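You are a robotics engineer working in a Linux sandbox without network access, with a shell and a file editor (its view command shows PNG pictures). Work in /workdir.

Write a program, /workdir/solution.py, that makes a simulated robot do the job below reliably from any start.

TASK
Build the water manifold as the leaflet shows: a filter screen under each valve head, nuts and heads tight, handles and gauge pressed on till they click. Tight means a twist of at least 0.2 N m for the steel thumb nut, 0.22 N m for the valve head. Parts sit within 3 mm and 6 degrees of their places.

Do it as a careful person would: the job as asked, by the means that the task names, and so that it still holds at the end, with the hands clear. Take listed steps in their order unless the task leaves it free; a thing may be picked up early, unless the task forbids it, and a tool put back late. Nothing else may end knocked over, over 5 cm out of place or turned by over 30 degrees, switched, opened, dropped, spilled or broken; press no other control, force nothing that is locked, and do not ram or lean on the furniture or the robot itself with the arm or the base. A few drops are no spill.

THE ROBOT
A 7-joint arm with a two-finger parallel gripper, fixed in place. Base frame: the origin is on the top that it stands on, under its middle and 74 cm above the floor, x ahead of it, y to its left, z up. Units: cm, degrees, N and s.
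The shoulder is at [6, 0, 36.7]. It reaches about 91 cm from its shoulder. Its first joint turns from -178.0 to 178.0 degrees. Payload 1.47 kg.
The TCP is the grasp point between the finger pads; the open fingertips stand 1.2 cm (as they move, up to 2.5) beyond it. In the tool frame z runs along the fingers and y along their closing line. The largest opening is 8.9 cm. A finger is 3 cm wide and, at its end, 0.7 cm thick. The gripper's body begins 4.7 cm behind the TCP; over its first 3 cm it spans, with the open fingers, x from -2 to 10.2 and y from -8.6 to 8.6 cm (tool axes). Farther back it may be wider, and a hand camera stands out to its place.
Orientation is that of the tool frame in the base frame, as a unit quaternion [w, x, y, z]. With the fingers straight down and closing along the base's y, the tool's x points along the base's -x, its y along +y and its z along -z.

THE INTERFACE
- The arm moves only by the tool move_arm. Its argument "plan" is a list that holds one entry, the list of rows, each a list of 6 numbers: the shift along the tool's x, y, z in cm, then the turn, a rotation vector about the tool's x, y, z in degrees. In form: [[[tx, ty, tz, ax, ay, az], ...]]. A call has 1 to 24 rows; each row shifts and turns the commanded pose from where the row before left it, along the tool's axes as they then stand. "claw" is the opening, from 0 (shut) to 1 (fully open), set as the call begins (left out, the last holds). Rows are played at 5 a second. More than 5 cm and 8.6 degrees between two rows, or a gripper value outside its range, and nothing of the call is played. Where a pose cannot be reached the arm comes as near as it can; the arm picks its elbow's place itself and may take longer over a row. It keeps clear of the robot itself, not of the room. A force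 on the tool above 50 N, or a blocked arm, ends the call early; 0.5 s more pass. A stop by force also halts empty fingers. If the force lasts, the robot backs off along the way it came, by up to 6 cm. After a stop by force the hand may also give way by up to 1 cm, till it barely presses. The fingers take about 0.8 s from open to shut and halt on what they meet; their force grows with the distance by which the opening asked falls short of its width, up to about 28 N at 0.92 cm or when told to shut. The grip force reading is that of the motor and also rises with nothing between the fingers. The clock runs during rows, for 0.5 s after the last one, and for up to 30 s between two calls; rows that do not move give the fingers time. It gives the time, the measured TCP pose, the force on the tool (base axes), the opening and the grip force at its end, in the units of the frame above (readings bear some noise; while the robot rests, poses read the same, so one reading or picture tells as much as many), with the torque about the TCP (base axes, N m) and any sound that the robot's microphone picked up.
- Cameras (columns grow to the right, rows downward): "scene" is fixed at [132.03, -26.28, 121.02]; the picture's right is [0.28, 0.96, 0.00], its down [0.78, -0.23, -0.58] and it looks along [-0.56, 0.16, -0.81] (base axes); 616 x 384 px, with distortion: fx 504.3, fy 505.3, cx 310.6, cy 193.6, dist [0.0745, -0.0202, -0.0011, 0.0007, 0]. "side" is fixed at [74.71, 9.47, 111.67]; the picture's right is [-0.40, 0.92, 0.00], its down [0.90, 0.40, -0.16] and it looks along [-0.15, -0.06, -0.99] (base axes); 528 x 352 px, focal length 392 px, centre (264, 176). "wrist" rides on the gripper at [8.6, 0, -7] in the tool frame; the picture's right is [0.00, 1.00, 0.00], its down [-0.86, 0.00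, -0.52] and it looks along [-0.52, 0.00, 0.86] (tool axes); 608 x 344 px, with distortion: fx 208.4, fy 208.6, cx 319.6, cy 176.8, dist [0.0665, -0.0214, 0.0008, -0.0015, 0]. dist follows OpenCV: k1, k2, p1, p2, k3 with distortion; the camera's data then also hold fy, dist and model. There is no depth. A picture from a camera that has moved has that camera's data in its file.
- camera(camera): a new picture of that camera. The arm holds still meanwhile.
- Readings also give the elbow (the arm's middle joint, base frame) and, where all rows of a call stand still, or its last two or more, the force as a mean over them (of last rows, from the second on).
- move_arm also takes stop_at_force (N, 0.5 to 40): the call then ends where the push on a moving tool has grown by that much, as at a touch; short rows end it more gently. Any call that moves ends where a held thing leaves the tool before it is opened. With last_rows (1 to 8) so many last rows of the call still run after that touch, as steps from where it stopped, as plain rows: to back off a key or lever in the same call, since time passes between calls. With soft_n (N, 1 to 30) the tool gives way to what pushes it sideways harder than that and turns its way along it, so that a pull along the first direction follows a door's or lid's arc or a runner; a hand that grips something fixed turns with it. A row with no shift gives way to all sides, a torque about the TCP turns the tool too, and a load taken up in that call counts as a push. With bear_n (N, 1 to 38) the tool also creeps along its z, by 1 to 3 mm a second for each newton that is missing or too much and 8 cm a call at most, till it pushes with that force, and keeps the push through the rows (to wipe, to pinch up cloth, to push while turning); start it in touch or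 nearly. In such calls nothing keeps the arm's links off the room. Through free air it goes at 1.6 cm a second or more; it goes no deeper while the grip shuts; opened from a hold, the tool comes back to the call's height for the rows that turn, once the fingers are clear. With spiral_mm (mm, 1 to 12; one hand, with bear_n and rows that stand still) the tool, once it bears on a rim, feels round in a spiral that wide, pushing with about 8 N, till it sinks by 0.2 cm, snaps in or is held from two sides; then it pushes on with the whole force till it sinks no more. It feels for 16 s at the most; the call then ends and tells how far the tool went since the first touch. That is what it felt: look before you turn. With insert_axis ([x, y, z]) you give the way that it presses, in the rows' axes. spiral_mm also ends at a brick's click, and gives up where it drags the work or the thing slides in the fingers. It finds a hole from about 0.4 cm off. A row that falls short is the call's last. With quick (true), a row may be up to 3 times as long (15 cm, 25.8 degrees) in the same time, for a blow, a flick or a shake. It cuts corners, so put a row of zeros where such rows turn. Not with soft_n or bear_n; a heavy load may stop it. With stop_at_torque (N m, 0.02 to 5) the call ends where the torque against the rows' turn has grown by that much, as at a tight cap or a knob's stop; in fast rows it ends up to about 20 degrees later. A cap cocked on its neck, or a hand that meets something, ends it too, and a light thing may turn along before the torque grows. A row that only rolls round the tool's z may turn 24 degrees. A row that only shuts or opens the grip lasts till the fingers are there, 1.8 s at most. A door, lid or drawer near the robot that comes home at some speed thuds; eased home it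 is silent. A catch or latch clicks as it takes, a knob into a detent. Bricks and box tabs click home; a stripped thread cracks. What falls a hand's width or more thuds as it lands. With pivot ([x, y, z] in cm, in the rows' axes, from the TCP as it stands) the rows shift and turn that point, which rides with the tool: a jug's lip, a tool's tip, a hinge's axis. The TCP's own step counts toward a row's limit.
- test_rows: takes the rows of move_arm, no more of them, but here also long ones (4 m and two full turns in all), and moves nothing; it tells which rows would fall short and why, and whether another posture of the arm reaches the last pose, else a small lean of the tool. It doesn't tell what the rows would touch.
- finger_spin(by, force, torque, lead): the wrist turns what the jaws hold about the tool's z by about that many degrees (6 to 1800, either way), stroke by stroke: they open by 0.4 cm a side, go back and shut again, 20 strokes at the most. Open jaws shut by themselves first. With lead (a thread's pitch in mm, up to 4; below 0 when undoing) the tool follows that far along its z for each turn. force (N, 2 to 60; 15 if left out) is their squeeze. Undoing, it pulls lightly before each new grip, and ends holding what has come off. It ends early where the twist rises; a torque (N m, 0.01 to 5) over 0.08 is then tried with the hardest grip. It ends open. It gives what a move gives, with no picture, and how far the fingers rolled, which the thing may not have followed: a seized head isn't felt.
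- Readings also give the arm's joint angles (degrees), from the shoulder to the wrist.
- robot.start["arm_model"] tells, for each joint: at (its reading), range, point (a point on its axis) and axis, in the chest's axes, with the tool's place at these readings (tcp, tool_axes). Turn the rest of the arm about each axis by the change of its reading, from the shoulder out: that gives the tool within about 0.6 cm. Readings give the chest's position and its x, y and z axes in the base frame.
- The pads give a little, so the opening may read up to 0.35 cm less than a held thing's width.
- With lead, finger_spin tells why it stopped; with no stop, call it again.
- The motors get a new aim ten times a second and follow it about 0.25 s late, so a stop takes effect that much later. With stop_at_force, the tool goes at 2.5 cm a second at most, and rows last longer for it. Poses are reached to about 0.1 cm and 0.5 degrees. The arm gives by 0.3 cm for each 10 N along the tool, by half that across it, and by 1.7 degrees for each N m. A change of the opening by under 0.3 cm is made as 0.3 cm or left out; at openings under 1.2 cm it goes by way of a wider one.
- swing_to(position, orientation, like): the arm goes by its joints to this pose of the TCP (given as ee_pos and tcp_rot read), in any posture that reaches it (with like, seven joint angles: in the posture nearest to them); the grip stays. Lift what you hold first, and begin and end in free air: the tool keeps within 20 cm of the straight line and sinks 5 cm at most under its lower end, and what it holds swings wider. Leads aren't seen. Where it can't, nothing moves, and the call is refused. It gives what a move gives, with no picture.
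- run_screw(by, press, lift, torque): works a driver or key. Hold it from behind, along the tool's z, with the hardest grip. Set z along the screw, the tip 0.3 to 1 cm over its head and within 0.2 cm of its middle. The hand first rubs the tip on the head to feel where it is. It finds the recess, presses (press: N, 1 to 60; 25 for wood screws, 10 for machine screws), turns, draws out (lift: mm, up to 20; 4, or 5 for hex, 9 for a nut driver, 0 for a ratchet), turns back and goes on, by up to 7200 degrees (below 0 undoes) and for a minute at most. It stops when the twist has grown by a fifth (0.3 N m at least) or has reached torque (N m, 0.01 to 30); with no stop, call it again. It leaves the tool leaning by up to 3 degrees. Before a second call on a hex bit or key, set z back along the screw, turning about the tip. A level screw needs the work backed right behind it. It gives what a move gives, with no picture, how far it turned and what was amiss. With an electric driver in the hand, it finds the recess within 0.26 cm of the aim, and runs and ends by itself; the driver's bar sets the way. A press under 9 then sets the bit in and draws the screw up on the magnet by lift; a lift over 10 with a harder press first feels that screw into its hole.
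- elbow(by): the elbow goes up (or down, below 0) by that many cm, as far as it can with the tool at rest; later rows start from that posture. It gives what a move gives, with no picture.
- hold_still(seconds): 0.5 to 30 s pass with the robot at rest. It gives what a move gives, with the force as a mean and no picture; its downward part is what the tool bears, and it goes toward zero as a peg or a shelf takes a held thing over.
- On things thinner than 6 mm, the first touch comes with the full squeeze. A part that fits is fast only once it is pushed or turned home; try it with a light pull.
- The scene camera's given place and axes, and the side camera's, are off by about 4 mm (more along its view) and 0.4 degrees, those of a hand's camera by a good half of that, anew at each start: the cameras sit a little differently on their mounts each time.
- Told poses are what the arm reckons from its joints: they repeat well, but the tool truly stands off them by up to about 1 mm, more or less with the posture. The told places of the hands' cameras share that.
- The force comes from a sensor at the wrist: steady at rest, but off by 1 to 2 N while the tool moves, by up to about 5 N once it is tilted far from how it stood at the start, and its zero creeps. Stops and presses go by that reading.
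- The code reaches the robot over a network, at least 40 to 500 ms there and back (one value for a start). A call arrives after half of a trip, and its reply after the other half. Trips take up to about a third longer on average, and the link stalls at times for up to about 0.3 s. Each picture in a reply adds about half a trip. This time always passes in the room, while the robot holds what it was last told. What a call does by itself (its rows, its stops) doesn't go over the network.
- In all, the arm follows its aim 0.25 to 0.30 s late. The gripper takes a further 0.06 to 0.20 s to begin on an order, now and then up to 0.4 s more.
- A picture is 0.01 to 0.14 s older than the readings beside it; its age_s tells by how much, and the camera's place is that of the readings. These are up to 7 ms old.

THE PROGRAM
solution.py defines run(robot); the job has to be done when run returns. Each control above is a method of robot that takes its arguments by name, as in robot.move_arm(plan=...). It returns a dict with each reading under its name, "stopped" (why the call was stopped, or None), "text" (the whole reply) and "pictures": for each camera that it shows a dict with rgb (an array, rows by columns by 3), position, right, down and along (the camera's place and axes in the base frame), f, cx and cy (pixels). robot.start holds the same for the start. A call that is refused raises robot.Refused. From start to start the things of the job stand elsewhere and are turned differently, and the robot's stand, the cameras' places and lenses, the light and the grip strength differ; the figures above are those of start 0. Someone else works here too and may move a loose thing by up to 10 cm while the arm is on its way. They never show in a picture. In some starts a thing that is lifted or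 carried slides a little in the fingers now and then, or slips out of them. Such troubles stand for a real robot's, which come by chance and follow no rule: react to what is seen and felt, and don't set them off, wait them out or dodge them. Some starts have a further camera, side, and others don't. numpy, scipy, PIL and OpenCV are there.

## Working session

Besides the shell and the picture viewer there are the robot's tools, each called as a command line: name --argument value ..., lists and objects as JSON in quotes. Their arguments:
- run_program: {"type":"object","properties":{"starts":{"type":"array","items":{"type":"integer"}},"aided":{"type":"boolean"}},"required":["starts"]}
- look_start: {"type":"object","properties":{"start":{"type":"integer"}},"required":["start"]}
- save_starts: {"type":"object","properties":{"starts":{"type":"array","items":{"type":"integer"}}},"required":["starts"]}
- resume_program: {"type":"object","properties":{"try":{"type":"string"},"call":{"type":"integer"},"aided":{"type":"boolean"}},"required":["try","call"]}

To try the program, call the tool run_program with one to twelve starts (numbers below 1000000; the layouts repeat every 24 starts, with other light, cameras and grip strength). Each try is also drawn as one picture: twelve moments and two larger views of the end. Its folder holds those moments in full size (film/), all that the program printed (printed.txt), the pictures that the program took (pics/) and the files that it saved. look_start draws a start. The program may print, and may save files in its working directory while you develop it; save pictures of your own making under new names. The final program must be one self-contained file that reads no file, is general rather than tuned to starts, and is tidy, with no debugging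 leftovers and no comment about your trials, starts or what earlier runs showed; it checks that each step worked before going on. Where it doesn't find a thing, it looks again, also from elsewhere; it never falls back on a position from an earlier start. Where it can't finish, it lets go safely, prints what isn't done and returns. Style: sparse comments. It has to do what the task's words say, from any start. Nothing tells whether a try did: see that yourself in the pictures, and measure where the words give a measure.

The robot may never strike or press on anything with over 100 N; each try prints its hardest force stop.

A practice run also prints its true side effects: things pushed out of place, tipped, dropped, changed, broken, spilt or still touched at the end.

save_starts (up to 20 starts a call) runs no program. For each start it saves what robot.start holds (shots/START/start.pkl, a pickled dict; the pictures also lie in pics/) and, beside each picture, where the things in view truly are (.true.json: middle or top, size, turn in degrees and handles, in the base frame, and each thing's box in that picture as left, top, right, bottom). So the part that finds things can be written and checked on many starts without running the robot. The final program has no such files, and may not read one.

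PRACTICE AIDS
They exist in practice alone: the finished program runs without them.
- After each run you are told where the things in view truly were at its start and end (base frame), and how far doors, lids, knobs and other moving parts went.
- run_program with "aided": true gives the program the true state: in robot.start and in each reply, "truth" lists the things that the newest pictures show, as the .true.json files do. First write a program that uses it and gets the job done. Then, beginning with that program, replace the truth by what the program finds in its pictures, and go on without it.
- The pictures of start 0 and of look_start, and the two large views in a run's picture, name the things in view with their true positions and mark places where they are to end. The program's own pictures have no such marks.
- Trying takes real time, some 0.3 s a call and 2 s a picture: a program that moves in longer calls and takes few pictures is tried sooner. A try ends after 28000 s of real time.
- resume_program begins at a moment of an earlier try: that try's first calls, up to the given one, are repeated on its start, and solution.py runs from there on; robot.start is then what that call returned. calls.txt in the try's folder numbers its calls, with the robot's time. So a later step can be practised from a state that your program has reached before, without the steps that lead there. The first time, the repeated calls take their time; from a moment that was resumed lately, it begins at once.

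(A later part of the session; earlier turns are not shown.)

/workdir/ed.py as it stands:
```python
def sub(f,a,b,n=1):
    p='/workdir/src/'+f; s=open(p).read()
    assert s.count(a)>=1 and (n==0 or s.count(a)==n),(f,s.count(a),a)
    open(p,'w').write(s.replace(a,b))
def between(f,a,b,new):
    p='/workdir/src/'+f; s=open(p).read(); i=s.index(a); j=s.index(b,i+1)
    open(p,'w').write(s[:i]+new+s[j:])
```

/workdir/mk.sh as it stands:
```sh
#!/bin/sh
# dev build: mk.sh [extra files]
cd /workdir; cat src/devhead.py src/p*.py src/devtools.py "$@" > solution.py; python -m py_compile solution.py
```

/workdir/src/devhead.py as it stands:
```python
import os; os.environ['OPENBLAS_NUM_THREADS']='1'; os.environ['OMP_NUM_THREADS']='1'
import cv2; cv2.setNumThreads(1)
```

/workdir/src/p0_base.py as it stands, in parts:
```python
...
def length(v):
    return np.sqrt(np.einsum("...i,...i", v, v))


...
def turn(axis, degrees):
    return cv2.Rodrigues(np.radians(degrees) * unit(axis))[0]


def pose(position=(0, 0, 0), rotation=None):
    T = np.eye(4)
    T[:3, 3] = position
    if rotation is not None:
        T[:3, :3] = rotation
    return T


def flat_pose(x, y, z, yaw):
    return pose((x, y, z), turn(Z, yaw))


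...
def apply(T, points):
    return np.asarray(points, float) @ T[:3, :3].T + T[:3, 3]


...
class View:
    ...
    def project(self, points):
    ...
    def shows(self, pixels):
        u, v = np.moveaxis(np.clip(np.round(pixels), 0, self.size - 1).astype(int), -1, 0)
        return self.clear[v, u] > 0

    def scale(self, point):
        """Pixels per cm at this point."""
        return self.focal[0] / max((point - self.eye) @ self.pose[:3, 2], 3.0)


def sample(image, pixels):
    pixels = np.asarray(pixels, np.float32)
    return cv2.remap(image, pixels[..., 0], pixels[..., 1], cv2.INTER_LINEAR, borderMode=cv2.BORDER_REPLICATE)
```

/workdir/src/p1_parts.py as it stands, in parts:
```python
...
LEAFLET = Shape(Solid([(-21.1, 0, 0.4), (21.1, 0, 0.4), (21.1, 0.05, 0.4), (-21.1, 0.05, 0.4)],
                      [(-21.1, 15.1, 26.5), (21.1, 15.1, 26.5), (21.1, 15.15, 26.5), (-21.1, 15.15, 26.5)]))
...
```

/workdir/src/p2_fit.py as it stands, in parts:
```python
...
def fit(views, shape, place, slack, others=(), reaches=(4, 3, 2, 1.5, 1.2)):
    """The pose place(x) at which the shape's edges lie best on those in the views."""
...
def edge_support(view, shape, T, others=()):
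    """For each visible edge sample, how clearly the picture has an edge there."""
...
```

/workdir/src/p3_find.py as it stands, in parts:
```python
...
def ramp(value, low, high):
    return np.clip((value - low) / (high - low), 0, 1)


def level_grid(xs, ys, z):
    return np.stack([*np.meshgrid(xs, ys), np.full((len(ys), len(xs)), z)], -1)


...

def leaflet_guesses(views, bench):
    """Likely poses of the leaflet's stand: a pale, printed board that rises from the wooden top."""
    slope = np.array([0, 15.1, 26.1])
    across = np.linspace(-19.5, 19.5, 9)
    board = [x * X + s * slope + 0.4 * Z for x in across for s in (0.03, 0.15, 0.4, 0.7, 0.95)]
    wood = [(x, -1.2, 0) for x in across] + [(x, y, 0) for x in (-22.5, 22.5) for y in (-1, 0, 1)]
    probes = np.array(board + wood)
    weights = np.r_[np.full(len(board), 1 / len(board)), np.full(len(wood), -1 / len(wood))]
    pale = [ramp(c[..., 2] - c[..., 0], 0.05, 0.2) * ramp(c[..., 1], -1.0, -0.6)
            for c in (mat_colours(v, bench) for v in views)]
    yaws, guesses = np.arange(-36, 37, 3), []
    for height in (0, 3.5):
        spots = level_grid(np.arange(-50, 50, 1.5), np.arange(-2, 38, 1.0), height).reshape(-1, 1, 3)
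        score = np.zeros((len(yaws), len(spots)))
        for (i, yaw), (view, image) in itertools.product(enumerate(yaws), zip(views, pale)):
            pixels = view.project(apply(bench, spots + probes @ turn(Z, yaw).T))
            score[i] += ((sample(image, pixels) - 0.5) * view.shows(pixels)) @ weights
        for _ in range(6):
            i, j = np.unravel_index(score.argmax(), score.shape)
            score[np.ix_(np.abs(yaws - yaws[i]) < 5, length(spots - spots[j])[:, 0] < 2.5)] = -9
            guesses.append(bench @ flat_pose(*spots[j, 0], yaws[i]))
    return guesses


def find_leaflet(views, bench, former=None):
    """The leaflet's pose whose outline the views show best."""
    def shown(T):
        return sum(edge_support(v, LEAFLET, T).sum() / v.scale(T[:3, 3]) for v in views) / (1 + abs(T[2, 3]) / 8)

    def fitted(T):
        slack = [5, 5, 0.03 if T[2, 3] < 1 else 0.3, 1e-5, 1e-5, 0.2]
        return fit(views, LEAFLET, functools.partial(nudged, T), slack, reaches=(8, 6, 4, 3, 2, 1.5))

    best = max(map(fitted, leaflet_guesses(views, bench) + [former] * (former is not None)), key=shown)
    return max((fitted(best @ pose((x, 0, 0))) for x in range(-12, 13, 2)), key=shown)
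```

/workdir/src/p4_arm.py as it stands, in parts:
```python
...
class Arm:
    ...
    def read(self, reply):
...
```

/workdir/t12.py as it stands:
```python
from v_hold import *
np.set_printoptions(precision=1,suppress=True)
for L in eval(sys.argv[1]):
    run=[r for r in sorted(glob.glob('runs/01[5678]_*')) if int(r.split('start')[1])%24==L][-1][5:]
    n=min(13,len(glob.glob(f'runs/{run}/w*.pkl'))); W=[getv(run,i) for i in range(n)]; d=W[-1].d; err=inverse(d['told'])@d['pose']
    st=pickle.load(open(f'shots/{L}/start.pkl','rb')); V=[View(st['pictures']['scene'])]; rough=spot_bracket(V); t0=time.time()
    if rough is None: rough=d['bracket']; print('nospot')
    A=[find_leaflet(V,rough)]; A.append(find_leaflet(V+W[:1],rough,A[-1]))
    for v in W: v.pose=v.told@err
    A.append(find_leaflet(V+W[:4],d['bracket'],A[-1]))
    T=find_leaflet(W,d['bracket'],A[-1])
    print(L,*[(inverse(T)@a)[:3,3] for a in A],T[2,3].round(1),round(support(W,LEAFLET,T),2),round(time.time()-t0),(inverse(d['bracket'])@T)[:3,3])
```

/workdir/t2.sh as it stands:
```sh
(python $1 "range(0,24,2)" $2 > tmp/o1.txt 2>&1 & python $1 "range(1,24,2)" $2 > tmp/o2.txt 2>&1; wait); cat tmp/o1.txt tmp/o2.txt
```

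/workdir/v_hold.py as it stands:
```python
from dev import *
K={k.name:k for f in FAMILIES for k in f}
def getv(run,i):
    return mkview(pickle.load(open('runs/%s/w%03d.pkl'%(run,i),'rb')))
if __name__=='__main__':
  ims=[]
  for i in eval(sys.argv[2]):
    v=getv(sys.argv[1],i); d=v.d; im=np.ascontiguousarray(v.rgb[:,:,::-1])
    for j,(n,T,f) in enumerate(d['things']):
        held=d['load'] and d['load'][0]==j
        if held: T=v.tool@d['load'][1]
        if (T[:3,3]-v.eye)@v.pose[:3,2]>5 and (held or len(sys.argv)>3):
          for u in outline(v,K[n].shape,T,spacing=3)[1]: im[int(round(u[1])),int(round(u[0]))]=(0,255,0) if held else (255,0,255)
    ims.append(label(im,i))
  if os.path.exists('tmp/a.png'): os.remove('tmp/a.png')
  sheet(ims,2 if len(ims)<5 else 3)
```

View /workdir/tmp/a.png

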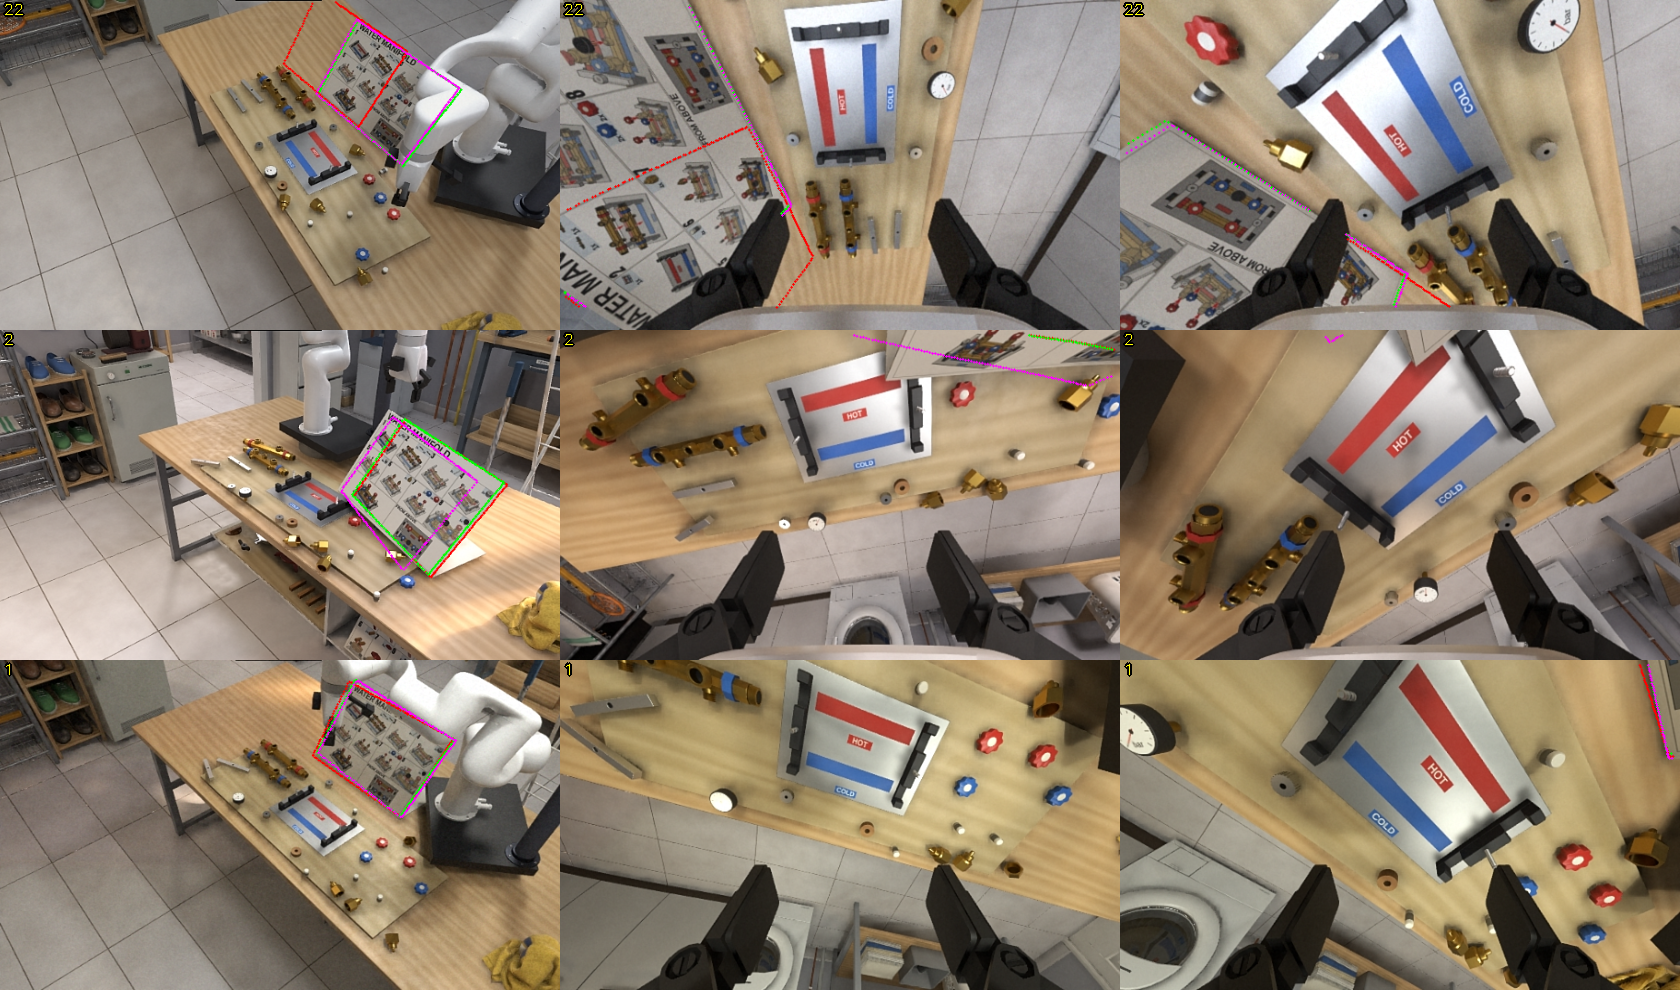

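```bash
cd /workdir && cat > tmp/e.py <<'E'
from ed import *
s=open('/workdir/src/p3_find.py').read()
i=s.index('def leaflet_guesses')
s=s[:i]+'''def find_leaflet(views, bench, former=None):
    """The pose of the leaflet's stand: a pale, printed board that rises from the wooden top."""
    across = np.linspace(-19.5, 19.5, 9)
    board = [(x, 15.1 * s, 0.4 + 26.1 * s) for x in across for s in (0.03, 0.15, 0.4, 0.7, 0.95)]
    wood = [(x, -1.2, 0) for x in across] + [(x, y, 0) for x in (-22.5, 22.5) for y in (-1, 0, 1)]
    weights = np.r_[np.full(len(board), 1 / len(board)), np.full(len(wood), -1 / len(wood))]
    pale = [ramp(c[..., 2] - c[..., 0], 0.05, 0.2) * ramp(c[..., 1], -1.0, -0.6)
            for c in (mat_colours(v, bench) for v in views)]

    def paleness(points):
        """For each view: 0.5 where the points look pale, -0.5 where they don't, 0 where they don't show."""
        pixels = [v.project(points) for v in views]
        return np.array([(sample(image, p) - 0.5) * v.shows(p) for v, image, p in zip(views, pale, pixels)])

    def shown(T):
        face = paleness(apply(T, board)[None])
        edges = sum(edge_support(v, LEAFLET, T).sum() / v.scale(T[:3, 3]) for v in views)
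        return edges * (0.5 + face.sum() / (np.count_nonzero(face) + 1)) ** 2 / (1 + abs(T[2, 3]) / 12)

    def fitted(T):
        slack = [5, 5, 0.03 if T[2, 3] < 1 else 0.3, 1e-5, 1e-5, 0.2]
        return fit(views, LEAFLET, functools.partial(nudged, T), slack, reaches=(8, 6, 4, 3, 2, 1.5))

    yaws, guesses = np.arange(-36, 37, 3), [] if former is None else [former]
    for height in (0, 3.5):
        spots = level_grid(np.arange(-50, 50, 1.5), np.arange(-2, 38, 1.0), height).reshape(-1, 1, 3)
        score = np.array([paleness(apply(bench, spots + (board + wood) @ turn(Z, yaw).T)).sum(0) @ weights
                          for yaw in yaws])
        for _ in range(6):
            i, j = np.unravel_index(score.argmax(), score.shape)
            score[np.ix_(np.abs(yaws - yaws[i]) < 5, length(spots - spots[j])[:, 0] < 2.5)] = -9
            guesses.append(bench @ flat_pose(*spots[j, 0], yaws[i]))
    best = max(map(fitted, guesses), key=shown)
    return max((fitted(best @ pose((x, 0, 0))) for x in range(-10, 11, 2)), key=shown)
'''
open('/workdir/src/p3_find.py','w').write(s)
E
PYTHONPATH=. python tmp/e.py; sh t2.sh t12.py
```

```text
0 [-0.   1.6  0. ] [0.1 1.2 0. ] [-0.1  0.  -0. ] -0.0 0.77 16 [-11.1  18.2  -0. ]
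2 [-8.7  0.3  0. ] [-8.7  0.3  0. ] [-1.8  0.2  0. ] -0.0 0.23 16 [27.9  3.7 -0. ]
4 [-1.2 -0.4 -0.2] [-1.2 -0.4 -0.2] [ 0.1  0.2 -0.2] 0.2 0.85 15 [-4.3 19.8  0.2]
6 [-1.1  0.6 -0. ] [-1.   0.4 -0. ] [-0.9 -0.  -0. ] 0.0 0.82 16 [-2.6 21.1  0. ]
8 [ 0.4  0.9 -0.1] [ 0.4  0.9 -0.1] [ 0.3  0.5 -0.1] 0.1 0.69 16 [-13.9  18.9   0.1]
10 [-1.5  0.6 -0.1] [-1.  -0.1 -0.1] [-1.1  0.1 -0.1] 0.1 0.74 16 [-4.5 22.2  0.1]
12 [ 0.6 -0.8 -0. ] [ 0.1 -0.1 -0. ] [ 0.  0. -0.] 0.0 0.73 16 [-13.5  27.9   0. ]
14 [-0.8 -0.1 -0.1] [-0.8 -0.  -0.1] [-0.8  0.2 -0.1] 0.1 0.8 16 [-7.8 19.6  0.1]
16 [-0.3  0.  -0.1] [-0.2  0.  -0.1] [ 0.   0.1 -0.1] 0.0 0.72 16 [-3.9 17.   0. ]
18 [-1.   1.6 -0. ] [-0.8  1.2  0. ] [-0.  0. -0.] 0.1 0.77 16 [-8.6 20.4  0.1]
20 [-1.8 -0.6 -0.1] [-1.9  0.  -0.1] [ 0.  0. -0.] 0.1 0.8 16 [ 1.6 21.1  0.1]
22 [-6.2  0.8 -0. ] [-0.8  0.6 -0. ] [-0.   0.1 -0. ] 0.0 0.78 16 [-3.5 20.2  0. ]
1 [-0.  -1.2  0. ] [-0.3 -0.6  0. ] [ 0. -0.  0.] -0.0 0.86 16 [-4.2 21.7 -0. ]
3 [0.2 0.7 0. ] [0.2 0.8 0. ] [-0.1 -0.1  0. ] -0.0 0.64 15 [ 0.8 21.  -0. ]
5 [-0.6  0.5 -0.1] [-0.6  0.5 -0.1] [-0.   0.1 -0. ] 0.1 0.73 15 [-12.2  18.6   0.1]
7 [ 1.8  0.5 -0. ] [ 1.7  0.2 -0. ] [-0.  0. -0.] 0.0 0.78 15 [ 4.  19.9  0. ]
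9 [-0.   0.8 -0.1] [-0.   0.8 -0.1] [ 0.   0.1 -0.1] 0.1 0.81 15 [-7.7 20.5  0.1]
11 [-1.   0.7 -0. ] [-0.9  0.6  0. ] [ 0.1 -0.   0. ] 0.0 0.86 16 [ 7.2 18.2  0. ]
13 [ 0.   1.7 -0.1] [ 0.2  1.5 -0.1] [ 0.3  1.4 -0. ] 0.1 0.69 16 [-1.6 21.3  0.1]
15 [ 0.8  1.  -0. ] [ 0.8  1.  -0. ] [ 0.8  0.4 -0. ] 0.0 0.78 16 [-5.6 18.3  0. ]
17 [-0.3 -0.6 -0. ] [ 0.1 -0.1 -0. ] [ 0.   0.1 -0. ] 0.0 0.81 16 [ 4.8 21.3  0. ]
19 [ 0.3  0.8 -0. ] [ 0.3  0.8 -0. ] [ 0.6  0.  -0. ] 0.0 0.73 16 [-3.5 22.1  0. ]
21 [ 0.3  0.4 -0.1] [ 0.3  0.4 -0.1] [ 0.1  0.1 -0. ] 0.1 0.79 16 [-3.3 19.4  0.1]
23 [-0.1 -0.2 -0. ] [ 0.2  0.3 -0. ] [ 0.  0. -0.] 0.0 0.82 16 [ 2.1 20.5  0. ]
```

```bash
cd /workdir && ./mk.sh
```

```text
(no output)
```

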